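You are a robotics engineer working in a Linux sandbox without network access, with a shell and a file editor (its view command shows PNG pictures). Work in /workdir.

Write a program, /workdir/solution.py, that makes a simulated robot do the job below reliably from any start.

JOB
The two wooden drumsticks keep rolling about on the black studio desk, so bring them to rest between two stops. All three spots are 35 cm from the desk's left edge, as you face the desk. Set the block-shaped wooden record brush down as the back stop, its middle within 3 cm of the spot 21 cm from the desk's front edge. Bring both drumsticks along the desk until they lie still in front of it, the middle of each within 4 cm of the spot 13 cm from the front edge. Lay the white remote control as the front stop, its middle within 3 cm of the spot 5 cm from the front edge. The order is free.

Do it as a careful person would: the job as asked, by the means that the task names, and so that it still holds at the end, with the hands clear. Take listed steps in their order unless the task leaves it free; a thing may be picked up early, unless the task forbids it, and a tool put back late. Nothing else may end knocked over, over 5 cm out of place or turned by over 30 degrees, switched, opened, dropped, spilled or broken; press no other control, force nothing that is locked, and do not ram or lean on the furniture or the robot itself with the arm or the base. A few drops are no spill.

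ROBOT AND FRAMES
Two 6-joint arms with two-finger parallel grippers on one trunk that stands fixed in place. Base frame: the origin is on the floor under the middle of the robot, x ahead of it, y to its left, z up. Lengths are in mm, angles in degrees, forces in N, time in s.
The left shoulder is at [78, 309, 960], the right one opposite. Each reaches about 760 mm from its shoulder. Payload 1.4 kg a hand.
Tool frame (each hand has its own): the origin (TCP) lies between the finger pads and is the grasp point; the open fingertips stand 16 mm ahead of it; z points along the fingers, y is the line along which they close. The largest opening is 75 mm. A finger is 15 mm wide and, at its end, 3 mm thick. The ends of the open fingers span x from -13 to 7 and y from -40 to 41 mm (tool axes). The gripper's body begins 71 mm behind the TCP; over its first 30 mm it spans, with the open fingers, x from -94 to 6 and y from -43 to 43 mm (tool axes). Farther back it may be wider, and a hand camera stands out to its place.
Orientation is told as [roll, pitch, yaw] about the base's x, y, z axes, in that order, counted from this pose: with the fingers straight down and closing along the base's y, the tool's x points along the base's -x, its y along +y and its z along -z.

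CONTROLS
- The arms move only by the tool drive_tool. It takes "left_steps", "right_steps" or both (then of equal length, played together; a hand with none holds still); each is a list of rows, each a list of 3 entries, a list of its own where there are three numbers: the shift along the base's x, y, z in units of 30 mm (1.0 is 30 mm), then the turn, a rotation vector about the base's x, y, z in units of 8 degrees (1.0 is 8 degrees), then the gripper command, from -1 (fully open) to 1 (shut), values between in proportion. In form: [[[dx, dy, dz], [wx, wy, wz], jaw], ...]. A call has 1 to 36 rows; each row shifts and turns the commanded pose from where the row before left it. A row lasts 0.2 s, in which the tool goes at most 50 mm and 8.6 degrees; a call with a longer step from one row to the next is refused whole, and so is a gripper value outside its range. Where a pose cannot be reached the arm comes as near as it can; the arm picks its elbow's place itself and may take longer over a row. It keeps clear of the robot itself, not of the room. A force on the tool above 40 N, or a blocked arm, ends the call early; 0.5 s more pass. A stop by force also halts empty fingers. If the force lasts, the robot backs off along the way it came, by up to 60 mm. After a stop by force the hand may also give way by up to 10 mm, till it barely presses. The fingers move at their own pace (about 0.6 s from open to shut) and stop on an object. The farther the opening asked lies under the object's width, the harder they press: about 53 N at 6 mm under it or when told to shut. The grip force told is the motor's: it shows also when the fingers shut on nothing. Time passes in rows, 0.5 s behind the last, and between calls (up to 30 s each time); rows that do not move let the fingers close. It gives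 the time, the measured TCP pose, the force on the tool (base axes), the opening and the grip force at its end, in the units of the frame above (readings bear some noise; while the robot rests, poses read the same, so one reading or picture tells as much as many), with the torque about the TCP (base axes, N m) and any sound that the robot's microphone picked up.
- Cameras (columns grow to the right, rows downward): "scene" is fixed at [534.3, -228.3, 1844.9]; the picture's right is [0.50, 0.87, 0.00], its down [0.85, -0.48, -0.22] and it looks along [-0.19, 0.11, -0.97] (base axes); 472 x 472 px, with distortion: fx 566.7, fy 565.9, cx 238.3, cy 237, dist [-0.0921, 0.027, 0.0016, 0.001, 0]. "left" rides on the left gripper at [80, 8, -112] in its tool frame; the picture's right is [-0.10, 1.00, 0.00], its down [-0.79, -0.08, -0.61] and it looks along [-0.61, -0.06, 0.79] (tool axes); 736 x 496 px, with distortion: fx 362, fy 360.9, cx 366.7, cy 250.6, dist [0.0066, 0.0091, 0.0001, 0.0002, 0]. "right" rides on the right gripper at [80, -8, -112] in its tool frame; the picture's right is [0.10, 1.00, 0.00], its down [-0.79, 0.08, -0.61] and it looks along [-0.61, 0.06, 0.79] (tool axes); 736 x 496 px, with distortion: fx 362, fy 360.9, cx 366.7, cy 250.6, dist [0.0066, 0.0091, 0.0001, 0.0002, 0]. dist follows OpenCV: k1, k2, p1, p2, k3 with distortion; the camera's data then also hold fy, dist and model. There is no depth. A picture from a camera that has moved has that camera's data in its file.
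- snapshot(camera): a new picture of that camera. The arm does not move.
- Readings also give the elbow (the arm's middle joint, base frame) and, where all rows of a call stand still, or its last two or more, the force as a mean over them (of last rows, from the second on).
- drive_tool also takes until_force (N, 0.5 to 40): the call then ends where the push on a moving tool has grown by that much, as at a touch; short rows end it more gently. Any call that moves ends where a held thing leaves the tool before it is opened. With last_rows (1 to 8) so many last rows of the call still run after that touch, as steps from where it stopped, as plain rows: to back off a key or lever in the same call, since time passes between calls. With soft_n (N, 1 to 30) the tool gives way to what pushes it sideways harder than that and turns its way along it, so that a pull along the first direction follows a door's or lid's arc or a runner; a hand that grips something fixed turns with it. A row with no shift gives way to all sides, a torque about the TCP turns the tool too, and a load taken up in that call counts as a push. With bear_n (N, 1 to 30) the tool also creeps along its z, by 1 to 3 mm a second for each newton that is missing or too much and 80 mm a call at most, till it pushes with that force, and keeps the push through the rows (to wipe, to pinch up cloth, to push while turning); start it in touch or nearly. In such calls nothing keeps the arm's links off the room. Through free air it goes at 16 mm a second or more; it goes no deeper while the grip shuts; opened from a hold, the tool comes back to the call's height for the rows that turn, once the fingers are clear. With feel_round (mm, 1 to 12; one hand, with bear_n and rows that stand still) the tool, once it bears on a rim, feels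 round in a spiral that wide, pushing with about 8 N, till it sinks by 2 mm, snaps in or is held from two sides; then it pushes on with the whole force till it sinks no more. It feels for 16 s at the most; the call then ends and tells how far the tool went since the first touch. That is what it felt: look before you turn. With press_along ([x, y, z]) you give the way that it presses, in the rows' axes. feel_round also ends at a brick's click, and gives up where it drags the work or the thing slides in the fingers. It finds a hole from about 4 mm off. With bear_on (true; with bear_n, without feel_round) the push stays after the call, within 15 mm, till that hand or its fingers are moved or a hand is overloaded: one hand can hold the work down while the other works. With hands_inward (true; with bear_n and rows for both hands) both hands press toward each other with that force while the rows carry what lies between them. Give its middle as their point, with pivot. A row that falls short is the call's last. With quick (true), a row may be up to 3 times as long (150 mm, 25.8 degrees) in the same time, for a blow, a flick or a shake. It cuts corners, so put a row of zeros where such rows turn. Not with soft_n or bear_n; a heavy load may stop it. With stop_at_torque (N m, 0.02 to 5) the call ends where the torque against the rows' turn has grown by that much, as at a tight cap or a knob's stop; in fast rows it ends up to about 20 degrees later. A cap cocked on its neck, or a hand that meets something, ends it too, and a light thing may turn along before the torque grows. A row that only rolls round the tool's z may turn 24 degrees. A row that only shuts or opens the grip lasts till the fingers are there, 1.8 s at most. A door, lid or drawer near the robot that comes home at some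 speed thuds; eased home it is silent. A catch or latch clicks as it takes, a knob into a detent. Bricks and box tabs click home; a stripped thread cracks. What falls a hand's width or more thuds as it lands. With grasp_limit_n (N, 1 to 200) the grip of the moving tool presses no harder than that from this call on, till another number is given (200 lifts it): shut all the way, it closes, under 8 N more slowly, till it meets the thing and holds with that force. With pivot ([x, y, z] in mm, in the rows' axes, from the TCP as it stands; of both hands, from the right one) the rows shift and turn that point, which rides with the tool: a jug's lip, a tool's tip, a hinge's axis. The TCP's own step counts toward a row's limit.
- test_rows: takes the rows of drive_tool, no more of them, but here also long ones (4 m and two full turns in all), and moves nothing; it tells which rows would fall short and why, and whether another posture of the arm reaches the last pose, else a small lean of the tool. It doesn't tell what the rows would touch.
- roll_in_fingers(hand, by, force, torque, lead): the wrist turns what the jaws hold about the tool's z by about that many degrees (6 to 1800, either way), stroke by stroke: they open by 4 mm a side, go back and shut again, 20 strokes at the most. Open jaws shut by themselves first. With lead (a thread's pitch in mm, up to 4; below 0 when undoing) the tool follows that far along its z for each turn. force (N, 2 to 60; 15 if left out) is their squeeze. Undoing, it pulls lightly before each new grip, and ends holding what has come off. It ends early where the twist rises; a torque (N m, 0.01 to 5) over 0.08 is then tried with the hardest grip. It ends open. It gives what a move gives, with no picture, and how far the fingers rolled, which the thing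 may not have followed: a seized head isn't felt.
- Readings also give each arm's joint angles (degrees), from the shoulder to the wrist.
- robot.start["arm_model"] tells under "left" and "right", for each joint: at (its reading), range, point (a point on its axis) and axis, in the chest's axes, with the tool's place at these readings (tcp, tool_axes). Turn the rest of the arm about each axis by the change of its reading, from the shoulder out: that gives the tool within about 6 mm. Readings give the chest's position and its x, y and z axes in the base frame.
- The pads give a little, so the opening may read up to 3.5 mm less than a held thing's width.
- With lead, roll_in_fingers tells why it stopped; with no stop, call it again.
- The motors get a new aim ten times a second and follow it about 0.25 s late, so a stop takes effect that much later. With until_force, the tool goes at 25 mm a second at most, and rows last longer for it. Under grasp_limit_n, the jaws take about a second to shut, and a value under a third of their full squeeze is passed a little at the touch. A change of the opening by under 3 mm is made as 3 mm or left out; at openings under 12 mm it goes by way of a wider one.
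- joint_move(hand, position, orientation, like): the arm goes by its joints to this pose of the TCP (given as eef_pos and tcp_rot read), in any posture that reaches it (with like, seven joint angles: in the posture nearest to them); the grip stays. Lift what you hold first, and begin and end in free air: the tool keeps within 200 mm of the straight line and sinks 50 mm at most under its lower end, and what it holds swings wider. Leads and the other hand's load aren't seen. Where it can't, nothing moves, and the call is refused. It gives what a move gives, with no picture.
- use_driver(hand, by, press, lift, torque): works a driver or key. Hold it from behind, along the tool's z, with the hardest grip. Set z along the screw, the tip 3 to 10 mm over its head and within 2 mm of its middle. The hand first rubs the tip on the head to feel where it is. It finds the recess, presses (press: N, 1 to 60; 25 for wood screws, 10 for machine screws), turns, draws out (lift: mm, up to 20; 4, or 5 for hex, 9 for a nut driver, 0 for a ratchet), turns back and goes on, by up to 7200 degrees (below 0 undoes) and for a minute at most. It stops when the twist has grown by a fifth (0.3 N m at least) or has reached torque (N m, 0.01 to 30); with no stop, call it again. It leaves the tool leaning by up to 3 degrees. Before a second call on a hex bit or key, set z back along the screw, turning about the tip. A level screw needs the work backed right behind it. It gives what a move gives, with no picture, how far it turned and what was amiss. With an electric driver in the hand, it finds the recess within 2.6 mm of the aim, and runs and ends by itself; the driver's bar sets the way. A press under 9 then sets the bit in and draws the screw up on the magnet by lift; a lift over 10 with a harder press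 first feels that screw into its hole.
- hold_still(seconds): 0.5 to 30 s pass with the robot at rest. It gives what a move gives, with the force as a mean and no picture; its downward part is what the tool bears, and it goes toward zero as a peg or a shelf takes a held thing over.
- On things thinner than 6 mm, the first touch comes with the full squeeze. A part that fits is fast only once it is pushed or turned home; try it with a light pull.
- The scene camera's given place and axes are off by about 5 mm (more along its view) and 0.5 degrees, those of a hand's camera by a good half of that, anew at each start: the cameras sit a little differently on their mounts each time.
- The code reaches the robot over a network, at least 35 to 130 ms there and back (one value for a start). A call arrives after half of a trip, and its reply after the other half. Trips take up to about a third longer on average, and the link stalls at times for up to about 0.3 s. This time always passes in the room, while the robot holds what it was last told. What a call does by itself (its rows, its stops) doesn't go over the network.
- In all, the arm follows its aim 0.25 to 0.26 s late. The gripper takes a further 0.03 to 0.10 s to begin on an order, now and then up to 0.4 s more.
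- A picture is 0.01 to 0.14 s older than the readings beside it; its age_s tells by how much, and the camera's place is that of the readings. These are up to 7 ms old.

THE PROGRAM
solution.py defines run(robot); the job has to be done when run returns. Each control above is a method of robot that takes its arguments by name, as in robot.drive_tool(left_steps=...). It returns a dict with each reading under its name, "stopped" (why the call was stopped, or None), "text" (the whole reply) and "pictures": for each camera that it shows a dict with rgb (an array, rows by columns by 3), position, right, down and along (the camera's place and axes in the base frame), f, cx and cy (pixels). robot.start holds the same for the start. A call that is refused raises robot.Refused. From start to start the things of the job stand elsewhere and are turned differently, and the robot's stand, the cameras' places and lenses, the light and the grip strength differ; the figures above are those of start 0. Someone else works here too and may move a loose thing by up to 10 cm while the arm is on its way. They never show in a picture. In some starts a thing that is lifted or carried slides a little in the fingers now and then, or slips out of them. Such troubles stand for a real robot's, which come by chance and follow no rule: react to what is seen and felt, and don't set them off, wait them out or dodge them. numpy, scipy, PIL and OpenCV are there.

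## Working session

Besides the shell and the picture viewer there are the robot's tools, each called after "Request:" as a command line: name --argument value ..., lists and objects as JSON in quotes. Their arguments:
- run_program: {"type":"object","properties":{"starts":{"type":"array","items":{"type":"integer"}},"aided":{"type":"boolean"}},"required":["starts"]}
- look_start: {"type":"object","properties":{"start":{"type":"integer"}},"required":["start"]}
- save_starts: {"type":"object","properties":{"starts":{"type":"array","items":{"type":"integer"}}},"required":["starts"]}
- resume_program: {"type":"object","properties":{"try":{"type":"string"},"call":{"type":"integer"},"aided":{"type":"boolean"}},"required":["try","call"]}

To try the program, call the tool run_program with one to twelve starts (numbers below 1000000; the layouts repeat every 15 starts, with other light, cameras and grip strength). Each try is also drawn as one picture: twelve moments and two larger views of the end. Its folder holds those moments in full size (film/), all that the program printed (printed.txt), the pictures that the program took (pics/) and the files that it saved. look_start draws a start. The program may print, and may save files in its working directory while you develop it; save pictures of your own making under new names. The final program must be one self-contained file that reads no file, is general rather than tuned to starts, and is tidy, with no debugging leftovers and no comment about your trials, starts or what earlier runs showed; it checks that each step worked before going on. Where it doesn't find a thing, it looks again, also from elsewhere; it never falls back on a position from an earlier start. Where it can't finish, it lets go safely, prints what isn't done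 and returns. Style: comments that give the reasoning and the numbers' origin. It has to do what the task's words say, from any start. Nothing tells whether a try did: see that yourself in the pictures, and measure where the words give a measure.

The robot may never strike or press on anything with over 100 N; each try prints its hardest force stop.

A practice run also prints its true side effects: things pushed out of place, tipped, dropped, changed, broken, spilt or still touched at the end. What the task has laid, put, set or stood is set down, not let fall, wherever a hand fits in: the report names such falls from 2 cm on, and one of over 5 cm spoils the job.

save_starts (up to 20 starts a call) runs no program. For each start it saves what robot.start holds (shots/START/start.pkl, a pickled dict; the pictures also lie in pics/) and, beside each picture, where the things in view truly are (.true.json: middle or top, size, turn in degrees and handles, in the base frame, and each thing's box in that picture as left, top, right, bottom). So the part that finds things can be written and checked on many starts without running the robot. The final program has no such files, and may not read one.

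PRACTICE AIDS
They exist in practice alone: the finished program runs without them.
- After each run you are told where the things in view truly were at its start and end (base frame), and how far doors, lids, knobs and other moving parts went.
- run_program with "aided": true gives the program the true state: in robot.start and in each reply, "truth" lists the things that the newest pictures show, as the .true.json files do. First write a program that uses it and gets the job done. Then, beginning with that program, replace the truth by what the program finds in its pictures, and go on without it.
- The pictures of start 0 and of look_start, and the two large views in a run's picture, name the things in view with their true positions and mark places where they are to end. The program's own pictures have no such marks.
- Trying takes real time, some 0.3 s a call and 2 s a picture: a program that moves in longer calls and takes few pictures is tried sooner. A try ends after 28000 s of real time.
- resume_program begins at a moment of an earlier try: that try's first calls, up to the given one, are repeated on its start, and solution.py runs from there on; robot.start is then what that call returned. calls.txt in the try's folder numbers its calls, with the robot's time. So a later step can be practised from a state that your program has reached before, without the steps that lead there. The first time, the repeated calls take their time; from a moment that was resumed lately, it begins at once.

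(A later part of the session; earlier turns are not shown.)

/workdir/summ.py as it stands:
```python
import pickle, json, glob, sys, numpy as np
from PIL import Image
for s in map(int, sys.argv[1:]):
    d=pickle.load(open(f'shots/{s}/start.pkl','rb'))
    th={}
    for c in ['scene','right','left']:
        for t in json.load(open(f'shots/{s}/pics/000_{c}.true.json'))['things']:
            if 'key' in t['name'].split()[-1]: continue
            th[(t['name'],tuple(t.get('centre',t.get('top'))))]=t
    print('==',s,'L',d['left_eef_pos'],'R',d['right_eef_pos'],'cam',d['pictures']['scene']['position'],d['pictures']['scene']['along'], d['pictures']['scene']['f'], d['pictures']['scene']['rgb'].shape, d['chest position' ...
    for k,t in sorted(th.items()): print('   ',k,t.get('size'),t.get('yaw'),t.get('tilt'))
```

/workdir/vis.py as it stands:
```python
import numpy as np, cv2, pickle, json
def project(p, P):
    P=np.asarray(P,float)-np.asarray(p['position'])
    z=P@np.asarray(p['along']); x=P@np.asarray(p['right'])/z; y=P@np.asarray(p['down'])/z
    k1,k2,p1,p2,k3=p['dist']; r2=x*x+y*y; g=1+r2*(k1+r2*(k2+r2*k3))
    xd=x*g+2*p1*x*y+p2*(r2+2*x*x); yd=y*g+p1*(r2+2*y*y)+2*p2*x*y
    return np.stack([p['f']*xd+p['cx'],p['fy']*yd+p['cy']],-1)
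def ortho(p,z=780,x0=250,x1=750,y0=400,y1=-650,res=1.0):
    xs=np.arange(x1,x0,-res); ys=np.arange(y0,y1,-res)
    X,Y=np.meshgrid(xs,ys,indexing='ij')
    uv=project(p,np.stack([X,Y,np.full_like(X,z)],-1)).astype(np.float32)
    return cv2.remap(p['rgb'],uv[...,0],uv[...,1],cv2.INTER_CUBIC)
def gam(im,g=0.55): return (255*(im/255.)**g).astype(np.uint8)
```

Request:
run_program --starts '[0]' --aided true

```text
start 0: the program ran to its end; ended at 38 s after 37 calls; force stops 0; side effects: none; picture: runs/003_start0/film.png
truly, at the start (base frame, mm): velvet brush middle [530.0, 21.0, 795.0], turned -90.0 degrees; studio desk top [490.0, -520.0, 780.0], turned -90.0 degrees; drumstick middle [430.0, -293.0, 787.0], turned -90.0 degrees; drumstick middle [385.0, -293.0, 787.0], turned -90.0 degrees; remote control middle [414.0, 173.0, 787.0], turned -160.0 degrees; remote control brightness eight key middle [398.0, 182.0, 794.0], slid to -0.0 (shut 0.0, open 1.0); remote control brightness seven key middle [409.0, 186.0, 794.0], slid to -0.0 (shut 0.0, open 1.0); remote control brightness six key middle [420.0, 190.0, 794.0], slid to -0.0 (shut 0.0, open 1.0); remote control brightness five key middle [405.0, 165.0, 794.0], slid to -0.0 (shut 0.0, open 1.0); music keyboard lowest f key middle [383.0, -226.0, 643.0], turned to -0.0 degrees (shut 0.0, open 4.0); music keyboard lowest g key middle [376.0, -251.0, 643.0], turned to -0.0 degrees (shut 0.0, open 4.0); music keyboard lowest e key middle [383.0, -205.0, 643.0], turned to -0.0 degrees (shut 0.0, open 4.0); remote control brightness four key middle [415.0, 169.0, 794.0], slid to -0.0 (shut 0.0, open 1.0); music keyboard lowest d key middle [376.0, -180.0, 643.0], turned to -0.0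 degrees (shut 0.0, open 4.0); music keyboard lowest f sharp key middle [415.0, -239.0, 649.0], turned to -0.0 degrees (shut 0.0, open 4.0); music keyboard lowest d sharp key middle [415.0, -192.0, 649.0], turned to -0.0 degrees (shut 0.0, open 4.0)
truly, at the end (base frame, mm): velvet brush middle [530.0, 21.0, 795.0], turned -90.0 degrees; studio desk top [490.0, -520.0, 780.0], turned -90.0 degrees; drumstick middle [430.0, -293.0, 787.0], turned -90.0 degrees; drumstick middle [385.0, -293.0, 787.0], turned -90.0 degrees; remote control middle [414.0, 173.0, 787.0], turned -160.0 degrees; remote control brightness seven key middle [409.0, 186.0, 794.0], slid to -0.0 (shut 0.0, open 1.0); remote control brightness six key middle [420.0, 190.0, 794.0], slid to -0.0 (shut 0.0, open 1.0); remote control brightness four key middle [415.0, 169.0, 794.0], slid to -0.0 (shut 0.0, open 1.0); remote control brightness three key middle [426.0, 173.0, 794.0], slid to -0.0 (shut 0.0, open 1.0); remote control brightness eight key middle [398.0, 182.0, 794.0], slid to -0.0 (shut 0.0, open 1.0); remote control brightness five key middle [405.0, 165.0, 794.0], slid to -0.0 (shut 0.0, open 1.0); remote control brightness one key middle [422.0, 152.0, 794.0], slid to -0.0 (shut 0.0, open 1.0); remote control white key middle [432.0, 156.0, 794.0], slid to -0.0 (shut 0.0, open 1.0); remote control brightness two key middle [411.0, 148.0, 794.0], slid to -0.0 (shut 0.0, open 1.0); remote control blue key middle [428.0, 135.0, 794.0], slid to -0.0 (shut 0.0, open 1.0); remote control teal key middle [439.0, 139.0, 794.0], slid to -0.0 (shut 0.0, open 1.0)
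truly, parts that move: remote control brightness eight key slides from 0 (shut) to 1 (open) mm: -0 at the start, -0 to -0 on the way, -0 at the end; remote control brightness seven key slides from 0 (shut) to 1 (open) mm: -0 at the start, -0 to -0 on the way, -0 at the end; remote control brightness six key slides from 0 (shut) to 1 (open) mm: -0 at the start, -0 to -0 on the way, -0 at the end; remote control brightness five key slides from 0 (shut) to 1 (open) mm: -0 at the start, -0 to -0 on the way, -0 at the end; music keyboard lowest f key turns from 0 (shut) to 4 (open) degrees: -0 at the start, -0 to -0 on the way, -0 at the end; music keyboard lowest g key turns from 0 (shut) to 4 (open) degrees: -0 at the start, -0 to -0 on the way, -0 at the end; music keyboard lowest e key turns from 0 (shut) to 4 (open) degrees: -0 at the start, -0 to -0 on the way, -0 at the end; remote control brightness four key slides from 0 (shut) to 1 (open) mm: -0 at the start, -0 to -0 on the way, -0 at the end
rr [1.5 2.  5.7] [ 0.2 -0.7 -0.2] F [-3.3, 0.4, 1.7] w 38.0 None []
z791 right t 18.0 pos [ 521.7 -291.1  796.5] err [1.7 1.9 5.5] [ 0.2 -0.8 -0.2] F [-1.9, 0.3, 1.0] w 38.0 None []
z788 right t 18.8 pos [ 522.  -290.9  796. ] err [2.  2.1 8. ] [ 0.2 -0.8 -0.2] F [-3.1, 0.1, 3.2] w 38.0 None []
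z785 right t 19.6 pos [ 522.1 -291.2  795.9] err [ 2.1  1.8 10.9] [ 0.2 -0.8 -0.2] F [-2.5, 0.8, 4.5] w 38.0 None []
z782 right t 20.4 pos [ 522.1 -291.4  795.8] err [ 2.1  1.6 13.8] [ 0.2 -0.8 -0.2] F [-0.2, 1.7, 6.1] w 38.0 None []
up right t 21.5 pos [ 514.6 -292.3  819.6] err [ -5.4   0.7 -10.4] [ 0.   1.2 -0.2] F [1.2, 0.5, -2.7] w 38.0 None []
touch right t 24.6 pos [ 520.9 -292.3  796.3] err [ 0.9  0.7 16.3] [ 0.2 -0.4 -0.2] F [5.9, 1.3, 0.1] w 38.0 stopped in row 13 (right hand): the force on the tool changed by as much as was asked; the commanded pose now lies on the row's line, as far along as the tool got []
t: 24.6
left_eef_pos: [251.6, 331.3, 999.2]
left_tcp_rot: [0.1, 0.1, -0.2]
left_force: [0.1, 0.3, -1.0]
left_moment: [-0.01, 0.0, -0.02]
left_grip_width: 75.0
left_finger_force: 0.0
left_joint angles: [-7.5, -7.3, 0.0, 107.0, 80.3, 90.1, -7.6]
left_elbow: [47.3, 298.0, 1221.9]
right_eef_pos: [520.9, -292.3, 796.3]
right_tcp_rot: [-0.4, -0.2, 89.8]
right_force: [5.9, 1.3, 0.1]
right_moment: [-0.01, 0.06, -0.02]
right_grip_width: 38.0
right_finger_force: 0.2
right_joint angles: [6.4, 51.2, 0.0, 73.0, 55.3, 89.9, -83.4]
right_elbow: [283.9, -275.0, 1125.0]
right joints allow a turn about the tool's z of: [210.0, -30.0]
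chest position: [-0.0, 0.1, 959.9]
chest axes: [[1.0, 0.0, 0.0], [0.0, 1.0, 0.0], [0.0, 0.0, 1.0]]
stopped in row 13 (right hand): the force on the tool changed by as much as was asked; the commanded pose now lies on the row's line, as far along as the tool got
zero right t 25.4 pos [ 519.  -292.3  796.9] err [-1.9  0.   0.6] [0.1 0.1 0.1] F [-3.8, 0.1, 0.4] w 38.0 None []
up right t 26.6 pos [ 516.6 -292.7  862.9] err [-3.4  0.3 -7.1] [-0.   1.   0.1] F [-1.1, -0.1, -2.5] w 38.0 None []
goal right t 29.0 pos [555.4 -58.6 885.9] err [ 0.4 -3.6  5.9] [-0.4 -0.7  0.2] F [-9.4, -3.0, 0.0] w 75.0 None []
back right t 32.8 pos [ 301.1 -401.1  979.5] err [ 1.1 -1.1 -0.5] [ 0.4 -0.  -0.4] F [3.3, -0.5, 0.5] w 75.0 None []
lview left t 36.0 pos [379.8 152.  950.8] err [-0.2  2.   0.8] [-0.1 -0.3  0.4] F [2.2, -2.0, 1.5] w 75.0 None []
lview left t 37.5 pos [414.6 172.2 863.3] err [ 0.6 -0.8  3.3] [-0.1 -0.9 -0.9] F [1.0, -1.0, 1.2] w 75.0 None []
```

```bash
cd /workdir; ls runs/003_start0 runs/003_start0/pics; grep -E "^(park|zero|turn|low|side|dn|z[0-9])" runs/003_start0/printed.txt | head -22; cat runs/003_start0/calls.txt | head -8 | cut -c1-200
```

```text
runs/003_start0:
calls.txt
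film
film.png
log.pkl
pics
printed.txt
solution.py

runs/003_start0/pics:
000_left.json
000_left.png
000_right.json
000_right.png
000_scene.json
000_scene.png
002_scene.json
002_scene.png
008_right.json
008_right.png
010_right.json
010_right.png
011_scene.json
011_scene.png
027_right.json
027_right.png
034_right.json
034_right.png
035_scene.json
035_scene.png
037_right.json
037_right.png
040_left.json
040_left.png
042_left.json
042_left.png
park left t 2.4 pos [252.2 331.2 999.7] err [ 2.2  1.2 -0.3] [ 0.1 -0.  -0.1] F [2.5, 1.0, 0.8] w 75.0 None []
park right t 2.4 pos [ 248.8 -450.3  997.5] err [-1.2 -0.3 -2.5] [-0.6  0.   0. ] F [-2.6, 3.0, -2.6] w 75.0 None []
zero right t 3.3 pos [ 248.8 -450.3  997.6] err [-1.2 -0.3 -2.4] [-0.6  0.  -0.1] F [-2.1, 1.6, -2.6] w 75.0 None []
zero right t 4.1 pos [ 248.8 -450.4  997.6] err [-1.2 -0.4 -2.4] [-0.6  0.  -0.1] F [-2.8, 3.0, -0.7] w 75.0 None []
zero right t 4.9 pos [ 248.8 -450.4  997.6] err [-1.2 -0.4 -2.4] [-0.6  0.  -0.1] F [-2.5, 1.6, -0.4] w 75.0 None []
turn right t 7.9 pos [ 427.3 -293.9  951.2] err [-2.7 -0.9  1.2] [ 0.2 -0.1 -0.4] F [-0.4, 0.1, 0.4] w 75.0 None []
low right t 9.4 pos [ 430.6 -292.2  854.9] err [0.6 0.8 4.9] [ 0.3 -0.7 -0.1] F [1.2, 0.3, 1.9] w 38.0 None []
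side right t 10.8 pos [ 518.6 -289.5  853.9] err [-1.4  3.5  3.9] [ 0.2 -0.6 -0.2] F [-8.8, -0.1, 0.6] w 38.0 None []
dn right t 11.8 pos [ 520.8 -290.2  821.1] err [0.8 2.8 6.1] [ 0.2 -0.8 -0.2] F [0.9, 0.8, 1.9] w 38.0 None []
z812 right t 12.6 pos [ 520.7 -290.3  817.8] err [0.7 2.7 5.8] [ 0.2 -0.8 -0.2] F [0.3, 1.0, 2.3] w 38.0 None []
z809 right t 13.3 pos [ 520.6 -290.5  815.2] err [0.6 2.5 6.2] [ 0.2 -0.8 -0.2] F [0.0, 0.4, 2.3] w 38.0 None []
z806 right t 14.1 pos [ 520.5 -291.2  811.3] err [0.5 1.8 5.3] [ 0.2 -0.6 -0.2] F [-0.7, 1.2, 1.6] w 38.0 None []
z803 right t 14.9 pos [ 520.9 -290.5  808. ] err [0.9 2.5 5. ] [ 0.2 -0.7 -0.2] F [3.0, 1.0, 1.1] w 38.0 None []
z800 right t 15.7 pos [ 521.6 -290.4  806.2] err [1.6 2.6 6.2] [ 0.2 -0.8 -0.2] F [0.4, 0.0, 2.1] w 38.0 None []
z797 right t 16.5 pos [ 521.7 -290.9  803.3] err [1.7 2.1 6.3] [ 0.2 -0.8 -0.2] F [0.7, -0.1, 1.9] w 38.0 None []
z794 right t 17.3 pos [ 521.5 -291.   799.7] err [1.5 2.  5.7] [ 0.2 -0.7 -0.2] F [-3.3, 0.4, 1.7] w 38.0 None []
z791 right t 18.0 pos [ 521.7 -291.1  796.5] err [1.7 1.9 5.5] [ 0.2 -0.8 -0.2] F [-1.9, 0.3, 1.0] w 38.0 None []
z788 right t 18.8 pos [ 522.  -290.9  796. ] err [2.  2.1 8. ] [ 0.2 -0.8 -0.2] F [-3.1, 0.1, 3.2] w 38.0 None []
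z785 right t 19.6 pos [ 522.1 -291.2  795.9] err [ 2.1  1.8 10.9] [ 0.2 -0.8 -0.2] F [-2.5, 0.8, 4.5] w 38.0 None []
z782 right t 20.4 pos [ 522.1 -291.4  795.8] err [ 2.1  1.6 13.8] [ 0.2 -0.8 -0.2] F [-0.2, 1.7, 6.1] w 38.0 None []
zero right t 25.4 pos [ 519.  -292.3  796.9] err [-1.9  0.   0.6] [0.1 0.1 0.1] F [-3.8, 0.1, 0.4] w 38.0 None []
1 2.4 s drive_tool
2 2.5 s snapshot
3 3.3 s drive_tool
4 4.1 s drive_tool
5 4.9 s drive_tool
6 7.9 s drive_tool
7 8.0 s snapshot
8 9.4 s drive_tool
```

View /workdir/runs/003_start0/film.png

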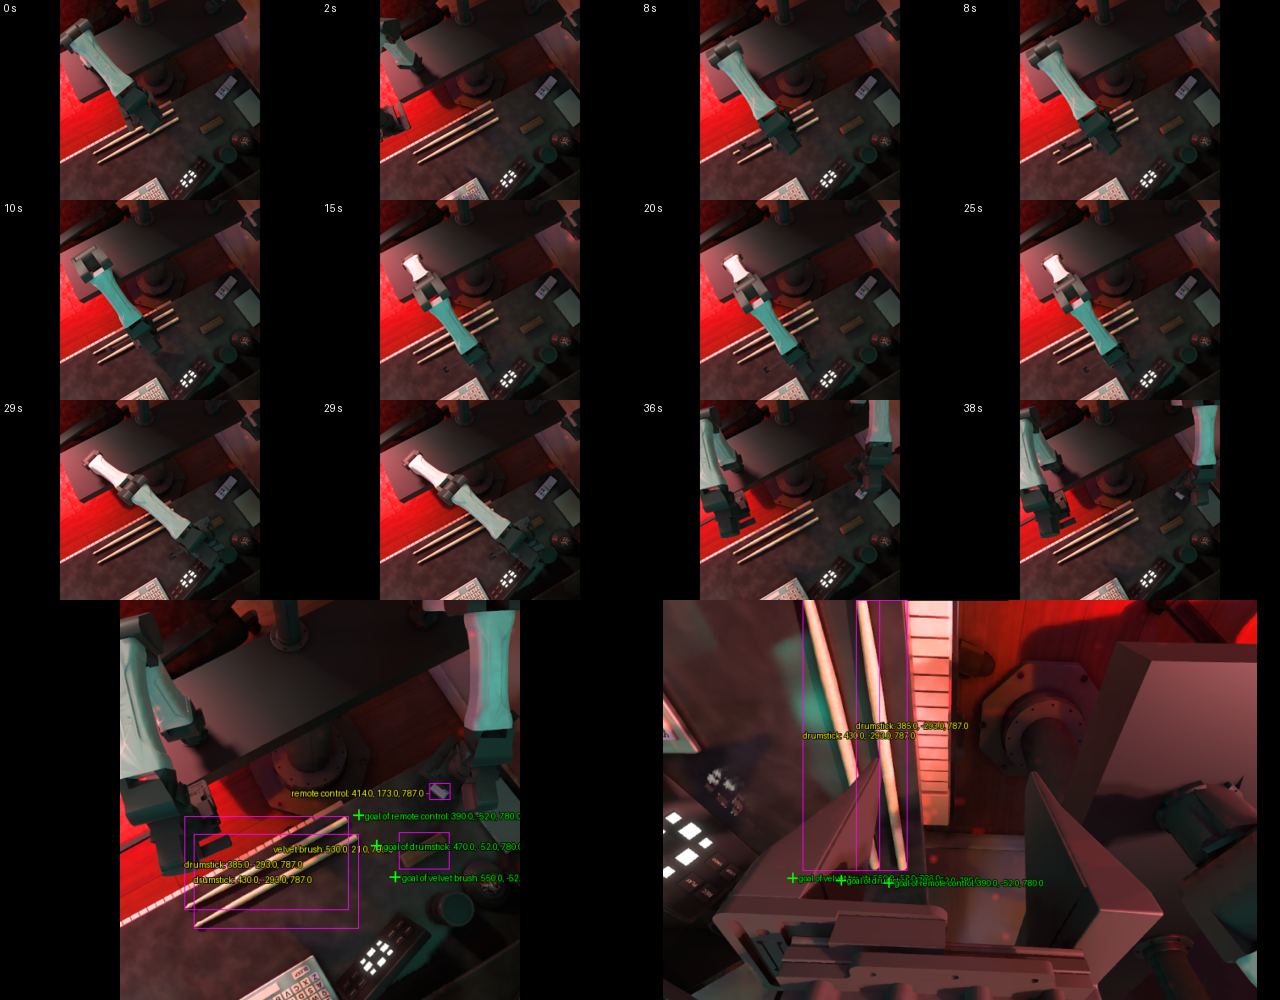

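```bash
cd /workdir; cat > mont.py <<'E'
import sys, cv2, numpy as np
def mont(files,out='m.png',cols=3,g=0.7,scale=1.0):
    ims=[]
    for f in files:
        im=cv2.imread(f) if isinstance(f,str) else f[...,::-1].copy()
        im=(255*(im/255.)**g).astype(np.uint8)
        if scale!=1: im=cv2.resize(im,None,fx=scale,fy=scale,interpolation=cv2.INTER_AREA)
        if isinstance(f,str): cv2.putText(im,'/'.join(f.split('/')[1::2])[:-4],(4,14),0,0.45,(0,255,255),1)
        ims.append(im)
    h=max(i.shape[0] for i in ims); w=max(i.shape[1] for i in ims)
    m=np.zeros((h*((len(ims)+cols-1)//cols),w*cols,3),np.uint8)
    for k,i in enumerate(ims): m[h*(k//cols):h*(k//cols)+i.shape[0],w*(k%cols):w*(k%cols)+i.shape[1]]=i
    cv2.imwrite(out,m)
if __name__=='__main__': mont(sys.argv[3:],cols=int(sys.argv[1]),scale=float(sys.argv[2]))
E
python3 mont.py 2 1 runs/003_start0/pics/{008_right,010_right,027_right,034_right,040_left,042_left}.png
```

```text
(no output)
```

View /workdir/m.png

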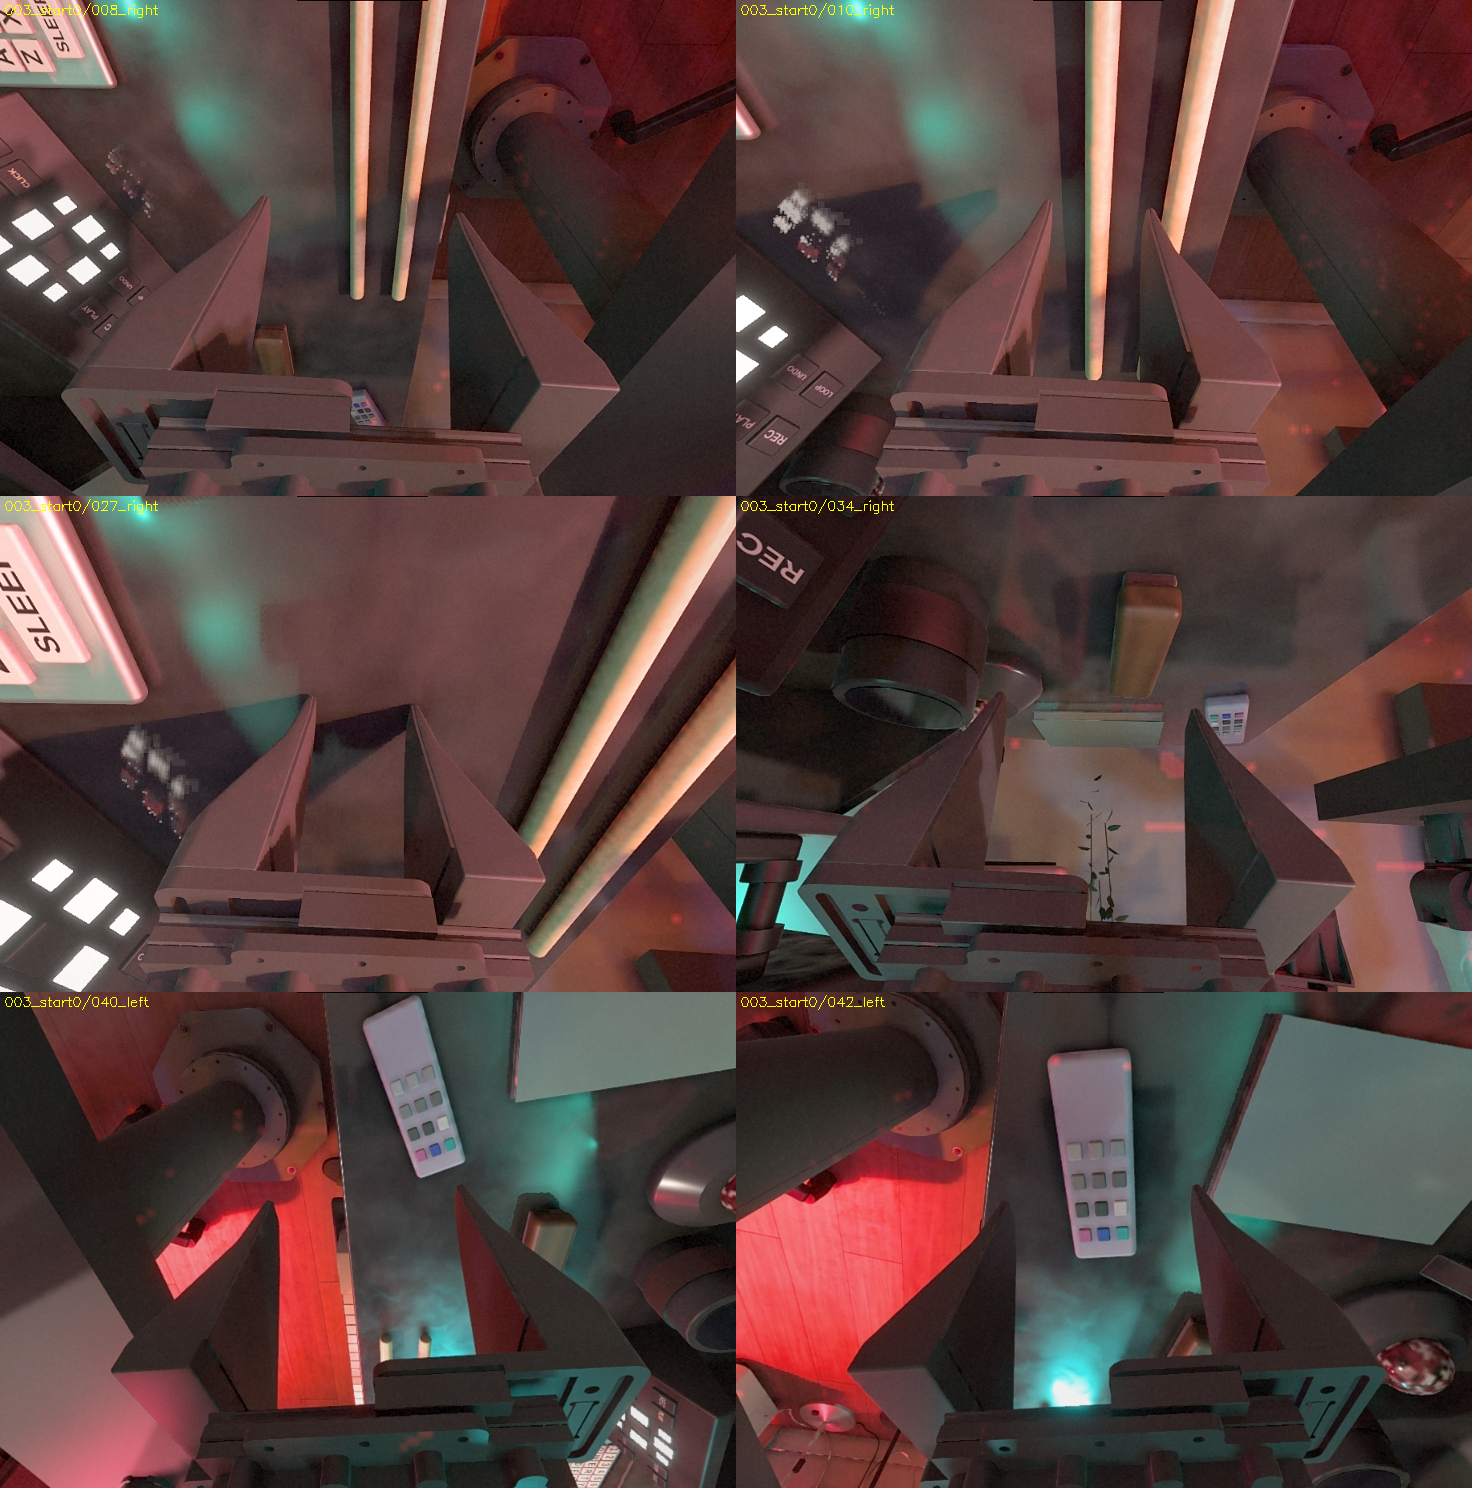

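```bash
cd /workdir; cat >> vis.py <<'E'
def boxpts(c,size,yaw):
    a=np.radians(yaw); u=np.array([np.cos(a),np.sin(a),0]); v=np.array([-u[1],u[0],0]); w=np.array([0,0,1.])
    return np.array([np.array(c)+i*u*size[0]/2+j*v*size[1]/2+k*w*size[2]/2 for k in (1,-1) for i,j in ((1,1),(1,-1),(-1,-1),(-1,1))])
def seg(im,p,a,b,col):
    P=np.linspace(a,b,30); ok=((P-p['position'])@p['along'])>20
    if ok.sum()<2: return
    uv=project(p,P[ok]); ok=np.abs(uv).max(1)<1500
    if ok.sum()>1: cv2.polylines(im,[np.round(uv[ok]*8).astype(np.int32)],False,col,1,cv2.LINE_AA,3)
def overlay(p,things,edge=True):
    im=p['rgb'].copy()
    for t in things:
        if 'foot_top_z' not in t: continue
        B=boxpts(t['centre'],t['size'],t['yaw'])
        if t['name']=='drumstick':
            a=np.radians(t['yaw']); u=np.array([np.cos(a),np.sin(a),0])*202.5
            seg(im,p,t['centre']-u,t['centre']+u,(0,0,255))
        else:
            for i in range(4): seg(im,p,B[i],B[(i+1)%4],(0,255,0))
    if edge: seg(im,p,[355,280,780],[355,-700,780],(255,255,0))
    return im
E
python3 -c "
from vis import *; from mont import mont
L=pickle.load(open('runs/003_start0/log.pkl','rb'))
T=json.load(open('shots/0/pics/000_scene.true.json'))['things']
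ims=[overlay(p,T) for t,r in L if t=='snap' for c,p in r['pictures'].items() if c!='scene']
print([k for k in L[1][1]])
mont([ims[i] for i in (0,1,3,4,5,6)],cols=2,scale=0.8)
"
```

```text
['stopped', 'text', 'taken', 'truth', 'pictures']
```

View /workdir/m.png

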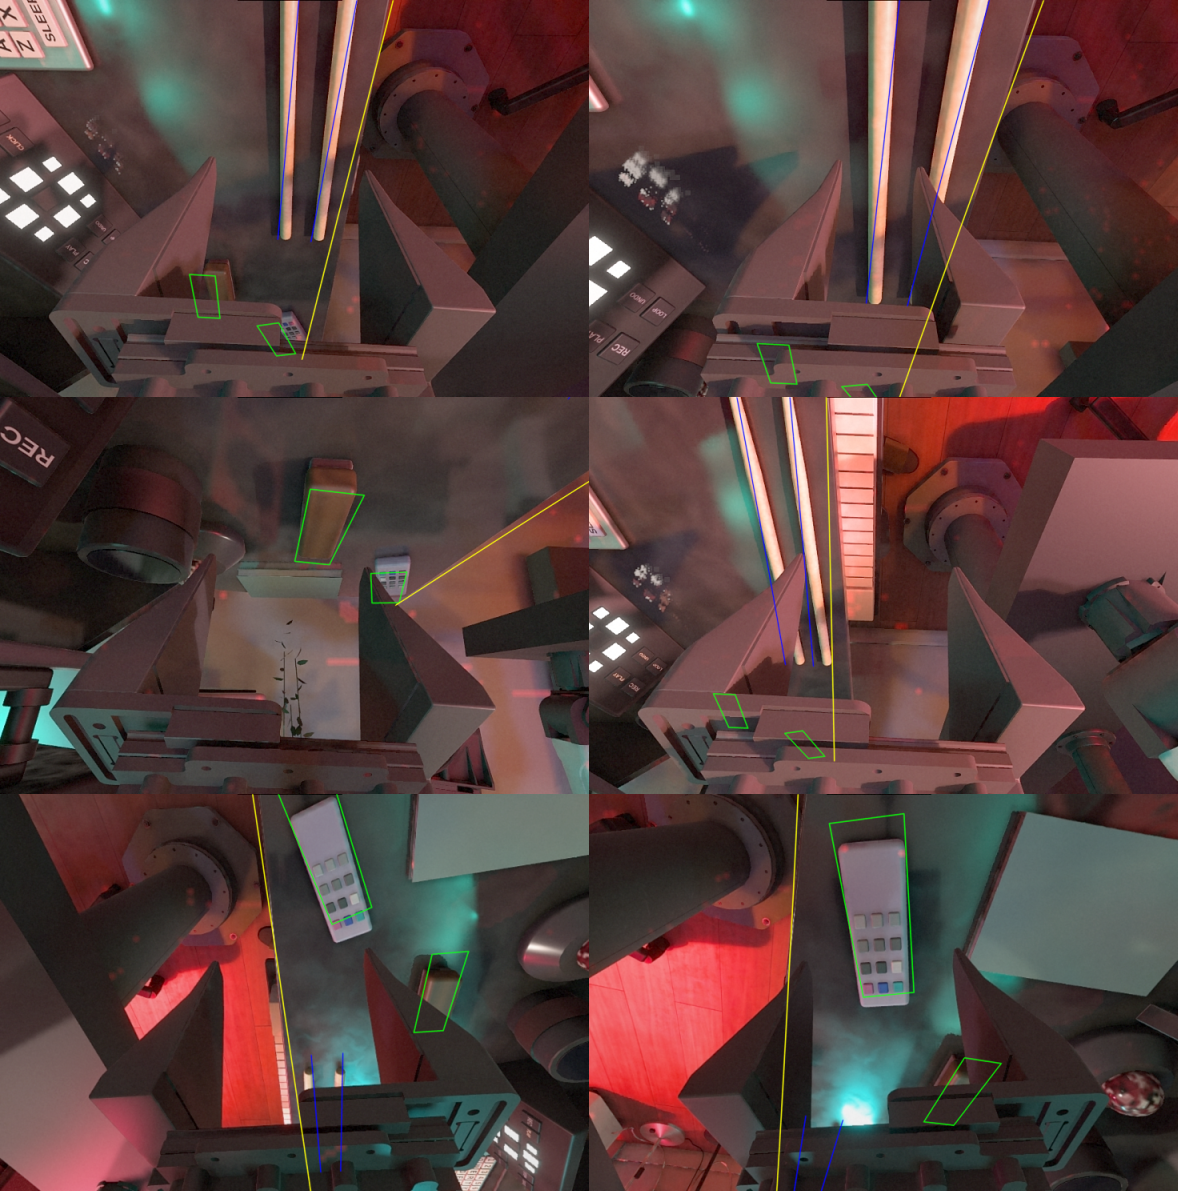

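Request:
save_starts --starts '[15,16,17,18,19,20,21,22,23,24,25,26,27,28,29,30,31,32,33,34]'

```text
shots/15: start.pkl, pics/000_scene.true.json, pics/000_right.true.json, pics/000_left.true.json
shots/16: start.pkl, pics/000_scene.true.json, pics/000_right.true.json, pics/000_left.true.json
shots/17: start.pkl, pics/000_scene.true.json, pics/000_right.true.json, pics/000_left.true.json
shots/18: start.pkl, pics/000_scene.true.json, pics/000_right.true.json, pics/000_left.true.json
shots/19: start.pkl, pics/000_scene.true.json, pics/000_right.true.json, pics/000_left.true.json
shots/20: start.pkl, pics/000_scene.true.json, pics/000_right.true.json, pics/000_left.true.json
shots/21: start.pkl, pics/000_scene.true.json, pics/000_right.true.json, pics/000_left.true.json
shots/22: start.pkl, pics/000_scene.true.json, pics/000_right.true.json, pics/000_left.true.json
shots/23: start.pkl, pics/000_scene.true.json, pics/000_right.true.json, pics/000_left.true.json
shots/24: start.pkl, pics/000_scene.true.json, pics/000_right.true.json, pics/000_left.true.json
shots/25: start.pkl, pics/000_scene.true.json, pics/000_right.true.json, pics/000_left.true.json
shots/26: start.pkl, pics/000_scene.true.json, pics/000_right.true.json, pics/000_left.true.json
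shots/27: start.pkl, pics/000_scene.true.json, pics/000_right.true.json, pics/000_left.true.json
shots/28: start.pkl, pics/000_scene.true.json, pics/000_right.true.json, pics/000_left.true.json
shots/29: start.pkl, pics/000_scene.true.json, pics/000_right.true.json, pics/000_left.true.json
shots/30: start.pkl, pics/000_scene.true.json, pics/000_right.true.json, pics/000_left.true.json
shots/31: start.pkl, pics/000_scene.true.json, pics/000_right.true.json, pics/000_left.true.json
shots/32: start.pkl, pics/000_scene.true.json, pics/000_right.true.json, pics/000_left.true.json
shots/33: start.pkl, pics/000_scene.true.json, pics/000_right.true.json, pics/000_left.true.json
shots/34: start.pkl, pics/000_scene.true.json, pics/000_right.true.json, pics/000_left.true.json
```

Request:
save_starts --starts '[35,36,37,38,39,40,41,42,43,44,45,46,47,48,49,50,51,52,53,54]'

```text
shots/35: start.pkl, pics/000_scene.true.json, pics/000_right.true.json, pics/000_left.true.json
shots/36: start.pkl, pics/000_scene.true.json, pics/000_right.true.json, pics/000_left.true.json
shots/37: start.pkl, pics/000_scene.true.json, pics/000_right.true.json, pics/000_left.true.json
shots/38: start.pkl, pics/000_scene.true.json, pics/000_right.true.json, pics/000_left.true.json
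shots/39: start.pkl, pics/000_scene.true.json, pics/000_right.true.json, pics/000_left.true.json
shots/40: start.pkl, pics/000_scene.true.json, pics/000_right.true.json, pics/000_left.true.json
shots/41: start.pkl, pics/000_scene.true.json, pics/000_right.true.json, pics/000_left.true.json
shots/42: start.pkl, pics/000_scene.true.json, pics/000_right.true.json, pics/000_left.true.json
shots/43: start.pkl, pics/000_scene.true.json, pics/000_right.true.json, pics/000_left.true.json
shots/44: start.pkl, pics/000_scene.true.json, pics/000_right.true.json, pics/000_left.true.json
shots/45: start.pkl, pics/000_scene.true.json, pics/000_right.true.json, pics/000_left.true.json
shots/46: start.pkl, pics/000_scene.true.json, pics/000_right.true.json, pics/000_left.true.json
shots/47: start.pkl, pics/000_scene.true.json, pics/000_right.true.json, pics/000_left.true.json
shots/48: start.pkl, pics/000_scene.true.json, pics/000_right.true.json, pics/000_left.true.json
shots/49: start.pkl, pics/000_scene.true.json, pics/000_right.true.json, pics/000_left.true.json
shots/50: start.pkl, pics/000_scene.true.json, pics/000_right.true.json, pics/000_left.true.json
shots/51: start.pkl, pics/000_scene.true.json, pics/000_right.true.json, pics/000_left.true.json
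shots/52: start.pkl, pics/000_scene.true.json, pics/000_right.true.json, pics/000_left.true.json
shots/53: start.pkl, pics/000_scene.true.json, pics/000_right.true.json, pics/000_left.true.json
shots/54: start.pkl, pics/000_scene.true.json, pics/000_right.true.json, pics/000_left.true.json
```

Request:
save_starts --starts '[55,56,57,58,59,60,61,62,63,64,65,66,67,68,69,70,71,72,73,74]'

```text
shots/55: start.pkl, pics/000_scene.true.json, pics/000_right.true.json, pics/000_left.true.json
shots/56: start.pkl, pics/000_scene.true.json, pics/000_right.true.json, pics/000_left.true.json
shots/57: start.pkl, pics/000_scene.true.json, pics/000_right.true.json, pics/000_left.true.json
shots/58: start.pkl, pics/000_scene.true.json, pics/000_right.true.json, pics/000_left.true.json
shots/59: start.pkl, pics/000_scene.true.json, pics/000_right.true.json, pics/000_left.true.json
shots/60: start.pkl, pics/000_scene.true.json, pics/000_right.true.json, pics/000_left.true.json
shots/61: start.pkl, pics/000_scene.true.json, pics/000_right.true.json, pics/000_left.true.json
shots/62: start.pkl, pics/000_scene.true.json, pics/000_right.true.json, pics/000_left.true.json
shots/63: start.pkl, pics/000_scene.true.json, pics/000_right.true.json, pics/000_left.true.json
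shots/64: start.pkl, pics/000_scene.true.json, pics/000_right.true.json, pics/000_left.true.json
shots/65: start.pkl, pics/000_scene.true.json, pics/000_right.true.json, pics/000_left.true.json
shots/66: start.pkl, pics/000_scene.true.json, pics/000_right.true.json, pics/000_left.true.json
shots/67: start.pkl, pics/000_scene.true.json, pics/000_right.true.json, pics/000_left.true.json
shots/68: start.pkl, pics/000_scene.true.json, pics/000_right.true.json, pics/000_left.true.json
shots/69: start.pkl, pics/000_scene.true.json, pics/000_right.true.json, pics/000_left.true.json
shots/70: start.pkl, pics/000_scene.true.json, pics/000_right.true.json, pics/000_left.true.json
shots/71: start.pkl, pics/000_scene.true.json, pics/000_right.true.json, pics/000_left.true.json
shots/72: start.pkl, pics/000_scene.true.json, pics/000_right.true.json, pics/000_left.true.json
shots/73: start.pkl, pics/000_scene.true.json, pics/000_right.true.json, pics/000_left.true.json
shots/74: start.pkl, pics/000_scene.true.json, pics/000_right.true.json, pics/000_left.true.json
```

```bash
cd /workdir
python3 summ.py 15 16 22 30 45 60 | cut -c1-170
python3 -c "
from vis import *
ims=[]
for s in range(15,75):
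    d=pickle.load(open(f'shots/{s}/start.pkl','rb'))
    im=gam(ortho(d['pictures']['scene'],res=2,x0=320,x1=640,y0=360,y1=-20))
    cv2.putText(im,str(s),(2,12),0,0.4,(255,255,0))
    ims.append(im)
m=np.vstack([np.hstack(ims[i*10:i*10+10]) for i in range(6)])
cv2.imwrite('m.png',m[...,::-1])
"
```

```text
== 15 L [268.8, 55.8, 967.0] R [339.1, -257.5, 966.7] cam [ 596.2 -117.2 1761.6] [-0.3025 -0.0206 -0.9529] 452.0 (472, 472, 3) [-0.1, 0.1, 960.1]
    ('drumstick', (385.0, -293.0, 787.0)) [405.0, 14.0, 14.0] -90.0 0
    ('drumstick', (430.0, -293.0, 787.0)) [405.0, 14.0, 14.0] -90.0 0
    ('remote control', (414.0, 173.0, 787.0)) [40.0, 120.0, 14.0] -160.0 0
    ('studio desk', (490.0, -520.0, 780.0)) [1440.0, 250.0] -90.0 None
    ('velvet brush', (530.0, 21.0, 795.0)) [110.0, 35.0, 30.0] -90.0 0
== 16 L [284.8, 430.7, 1016.7] R [346.3, -189.9, 966.5] cam [ 342.3 -259.7 1862.3] [ 0.0128  0.1209 -0.9926] 482.3 (472, 472, 3) [-0.0, -0.1, 960.1]
    ('drumstick', (394.0, -249.0, 787.0)) [405.0, 14.0, 14.0] 91.0 0
    ('drumstick', (430.0, -293.0, 787.0)) [405.0, 14.0, 14.0] -90.0 0
    ('remote control', (386.0, 208.0, 787.0)) [40.0, 120.0, 14.0] -160.0 0
    ('studio desk', (490.0, -520.0, 780.0)) [1440.0, 250.0] -90.0 None
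    ('velvet brush', (525.0, 18.0, 795.0)) [110.0, 35.0, 30.0] -90.0 0
== 22 L [294.3, 413.7, 966.3] R [328.2, -218.4, 966.6] cam [ 572.8 -121.4 1878.2] [-0.1867  0.0805 -0.9791] 436.2 (472, 472, 3) [-0.1, 0.0, 960.0]
    ('drumstick', (381.0, -292.0, 787.0)) [405.0, 14.0, 14.0] 91.0 0
    ('drumstick', (465.0, -325.0, 787.0)) [405.0, 14.0, 14.0] -92.0 0
    ('remote control', (384.0, 159.0, 787.0)) [40.0, 120.0, 14.0] -160.0 0
    ('studio desk', (490.0, -570.0, 780.0)) [1440.0, 250.0] -90.0 None
    ('velvet brush', (555.0, 25.0, 795.0)) [110.0, 35.0, 30.0] -90.0 0
== 30 L [322.7, 85.0, 968.1] R [354.5, -242.9, 966.6] cam [ 575.3  -66.8 1765.4] [-0.2756 -0.0873 -0.9573] 464.2 (472, 472, 3) [-0.0, -0.3, 960.0]
    ('drumstick', (385.0, -293.0, 787.0)) [405.0, 14.0, 14.0] -90.0 0
    ('drumstick', (430.0, -293.0, 787.0)) [405.0, 14.0, 14.0] -90.0 0
    ('notebook cover', (550.0, 225.0, 791.0)) None None None
    ('remote control', (414.0, 173.0, 787.0)) [40.0, 120.0, 14.0] -160.0 0
    ('studio desk', (490.0, -520.0, 780.0)) [1440.0, 250.0] -90.0 None
    ('velvet brush', (530.0, 21.0, 795.0)) [110.0, 35.0, 30.0] -90.0 0
== 45 L [259.5, 82.3, 994.4] R [296.8, -151.5, 966.2] cam [ 421.3  -66.2 1793.8] [-0.0718 -0.0895 -0.9934] 507.8 (472, 472, 3) [-0.0, -0.1, 959.9]
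    ('drumstick', (385.0, -293.0, 787.0)) [405.0, 14.0, 14.0] -90.0 0
    ('drumstick', (430.0, -293.0, 787.0)) [405.0, 14.0, 14.0] -90.0 0
    ('remote control', (414.0, 173.0, 787.0)) [40.0, 120.0, 14.0] -160.0 0
    ('studio desk', (490.0, -520.0, 780.0)) [1440.0, 250.0] -90.0 None
    ('velvet brush', (530.0, 21.0, 795.0)) [110.0, 35.0, 30.0] -90.0 0
== 60 L [317.5, 103.0, 967.7] R [327.9, -218.4, 1005.2] cam [ 452.4 -237.7 1785.8] [-0.0582  0.0854 -0.9946] 471.1 (472, 472, 3) [-0.1, -0.1, 959.9]
    ('drumstick', (385.0, -293.0, 787.0)) [405.0, 14.0, 14.0] -90.0 0
    ('drumstick', (430.0, -293.0, 787.0)) [405.0, 14.0, 14.0] -90.0 0
    ('remote control', (414.0, 173.0, 787.0)) [40.0, 120.0, 14.0] -160.0 0
    ('studio desk', (490.0, -520.0, 780.0)) [1440.0, 250.0] -90.0 None
    ('velvet brush', (530.0, 21.0, 795.0)) [110.0, 35.0, 30.0] -90.0 0
```

View /workdir/m.png

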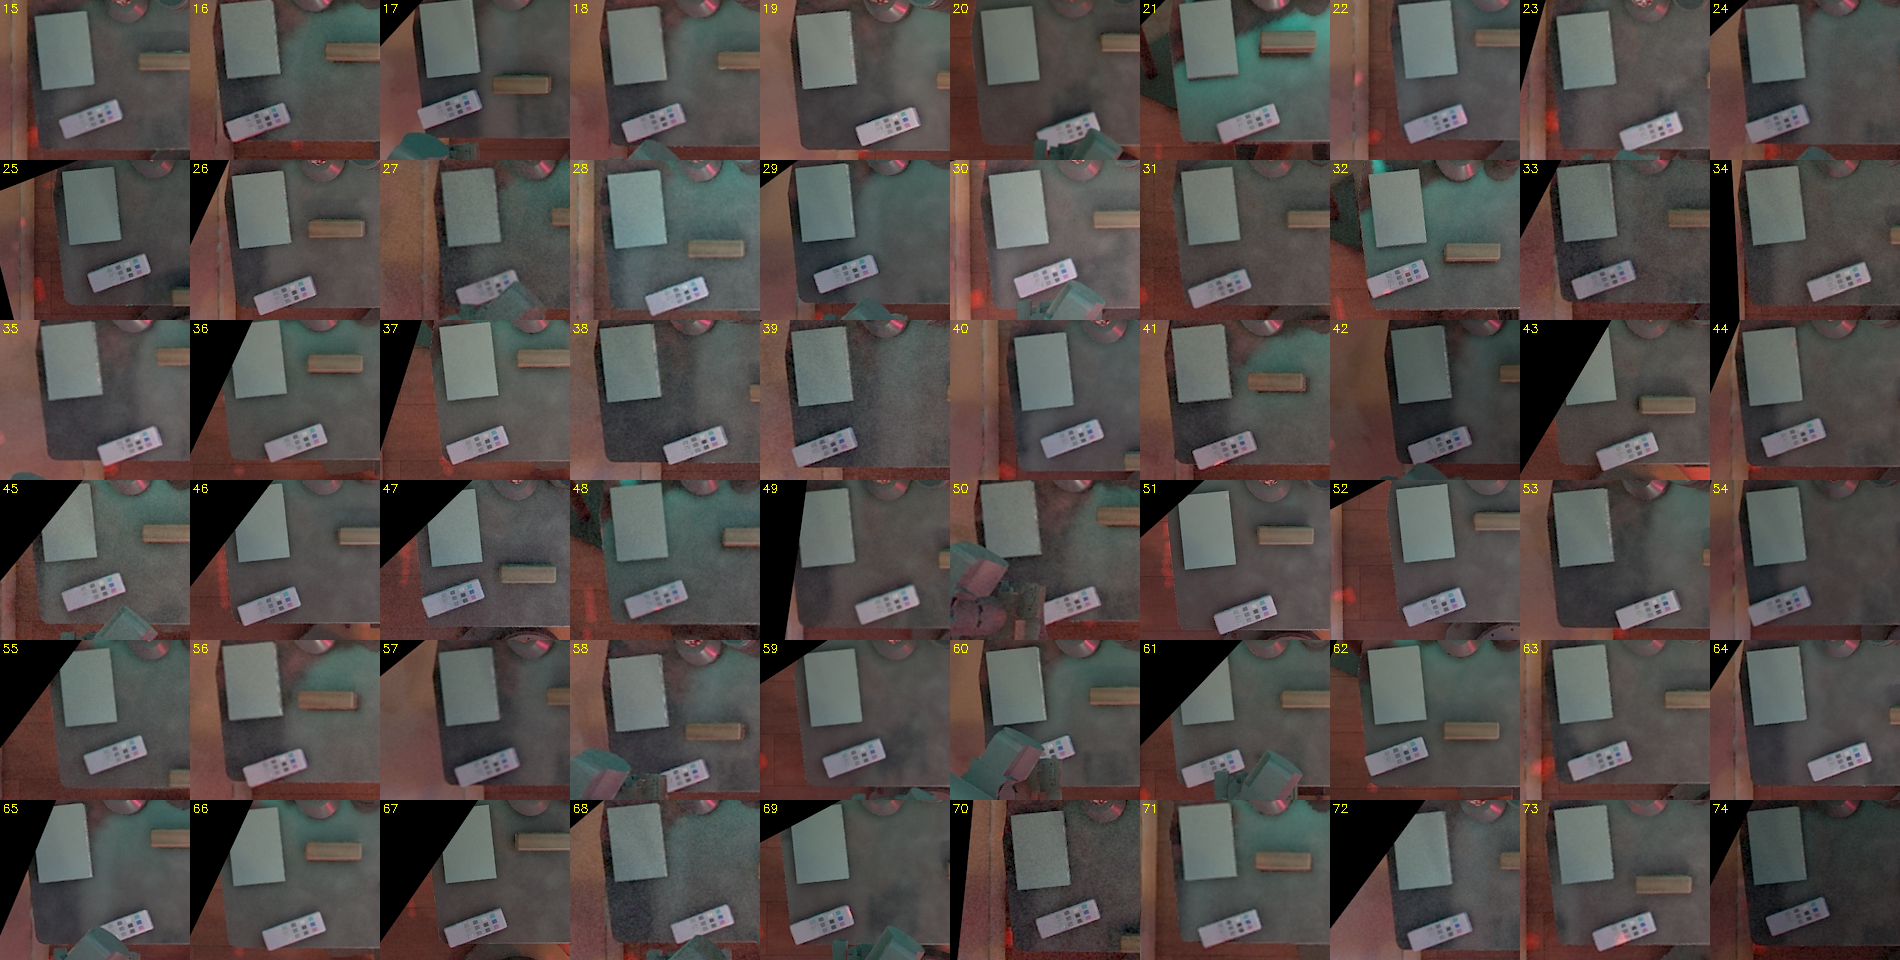

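```bash
cd /workdir; python3 -c "
from vis import *
rows=[]
for s in (21,32,42,74,70,27,9,47):
    d=pickle.load(open(f'shots/{s}/start.pkl','rb'))
    o=ortho(d['pictures']['scene'],res=2,x0=300,x1=700,y0=360,y1=-560,z=790)
    L=np.log(cv2.GaussianBlur(o.astype(np.float32),(0,0),0.8)+10)
    R,G,B=L[...,0],L[...,1],L[...,2]
    f=[gam(o)]
    for a,k in ((R-G,200),((0.35*R+0.65*G)-B,400),(G,90)):
        a=a-np.median(a[60:160,50:400]); f.append(cv2.cvtColor(np.clip(110+a*k,0,255).astype(np.uint8),cv2.COLOR_GRAY2RGB))
    rows.append(np.hstack(f))
cv2.imwrite('m.png',np.vstack(rows)[...,::-1])
"
```

```text
(no output)
```

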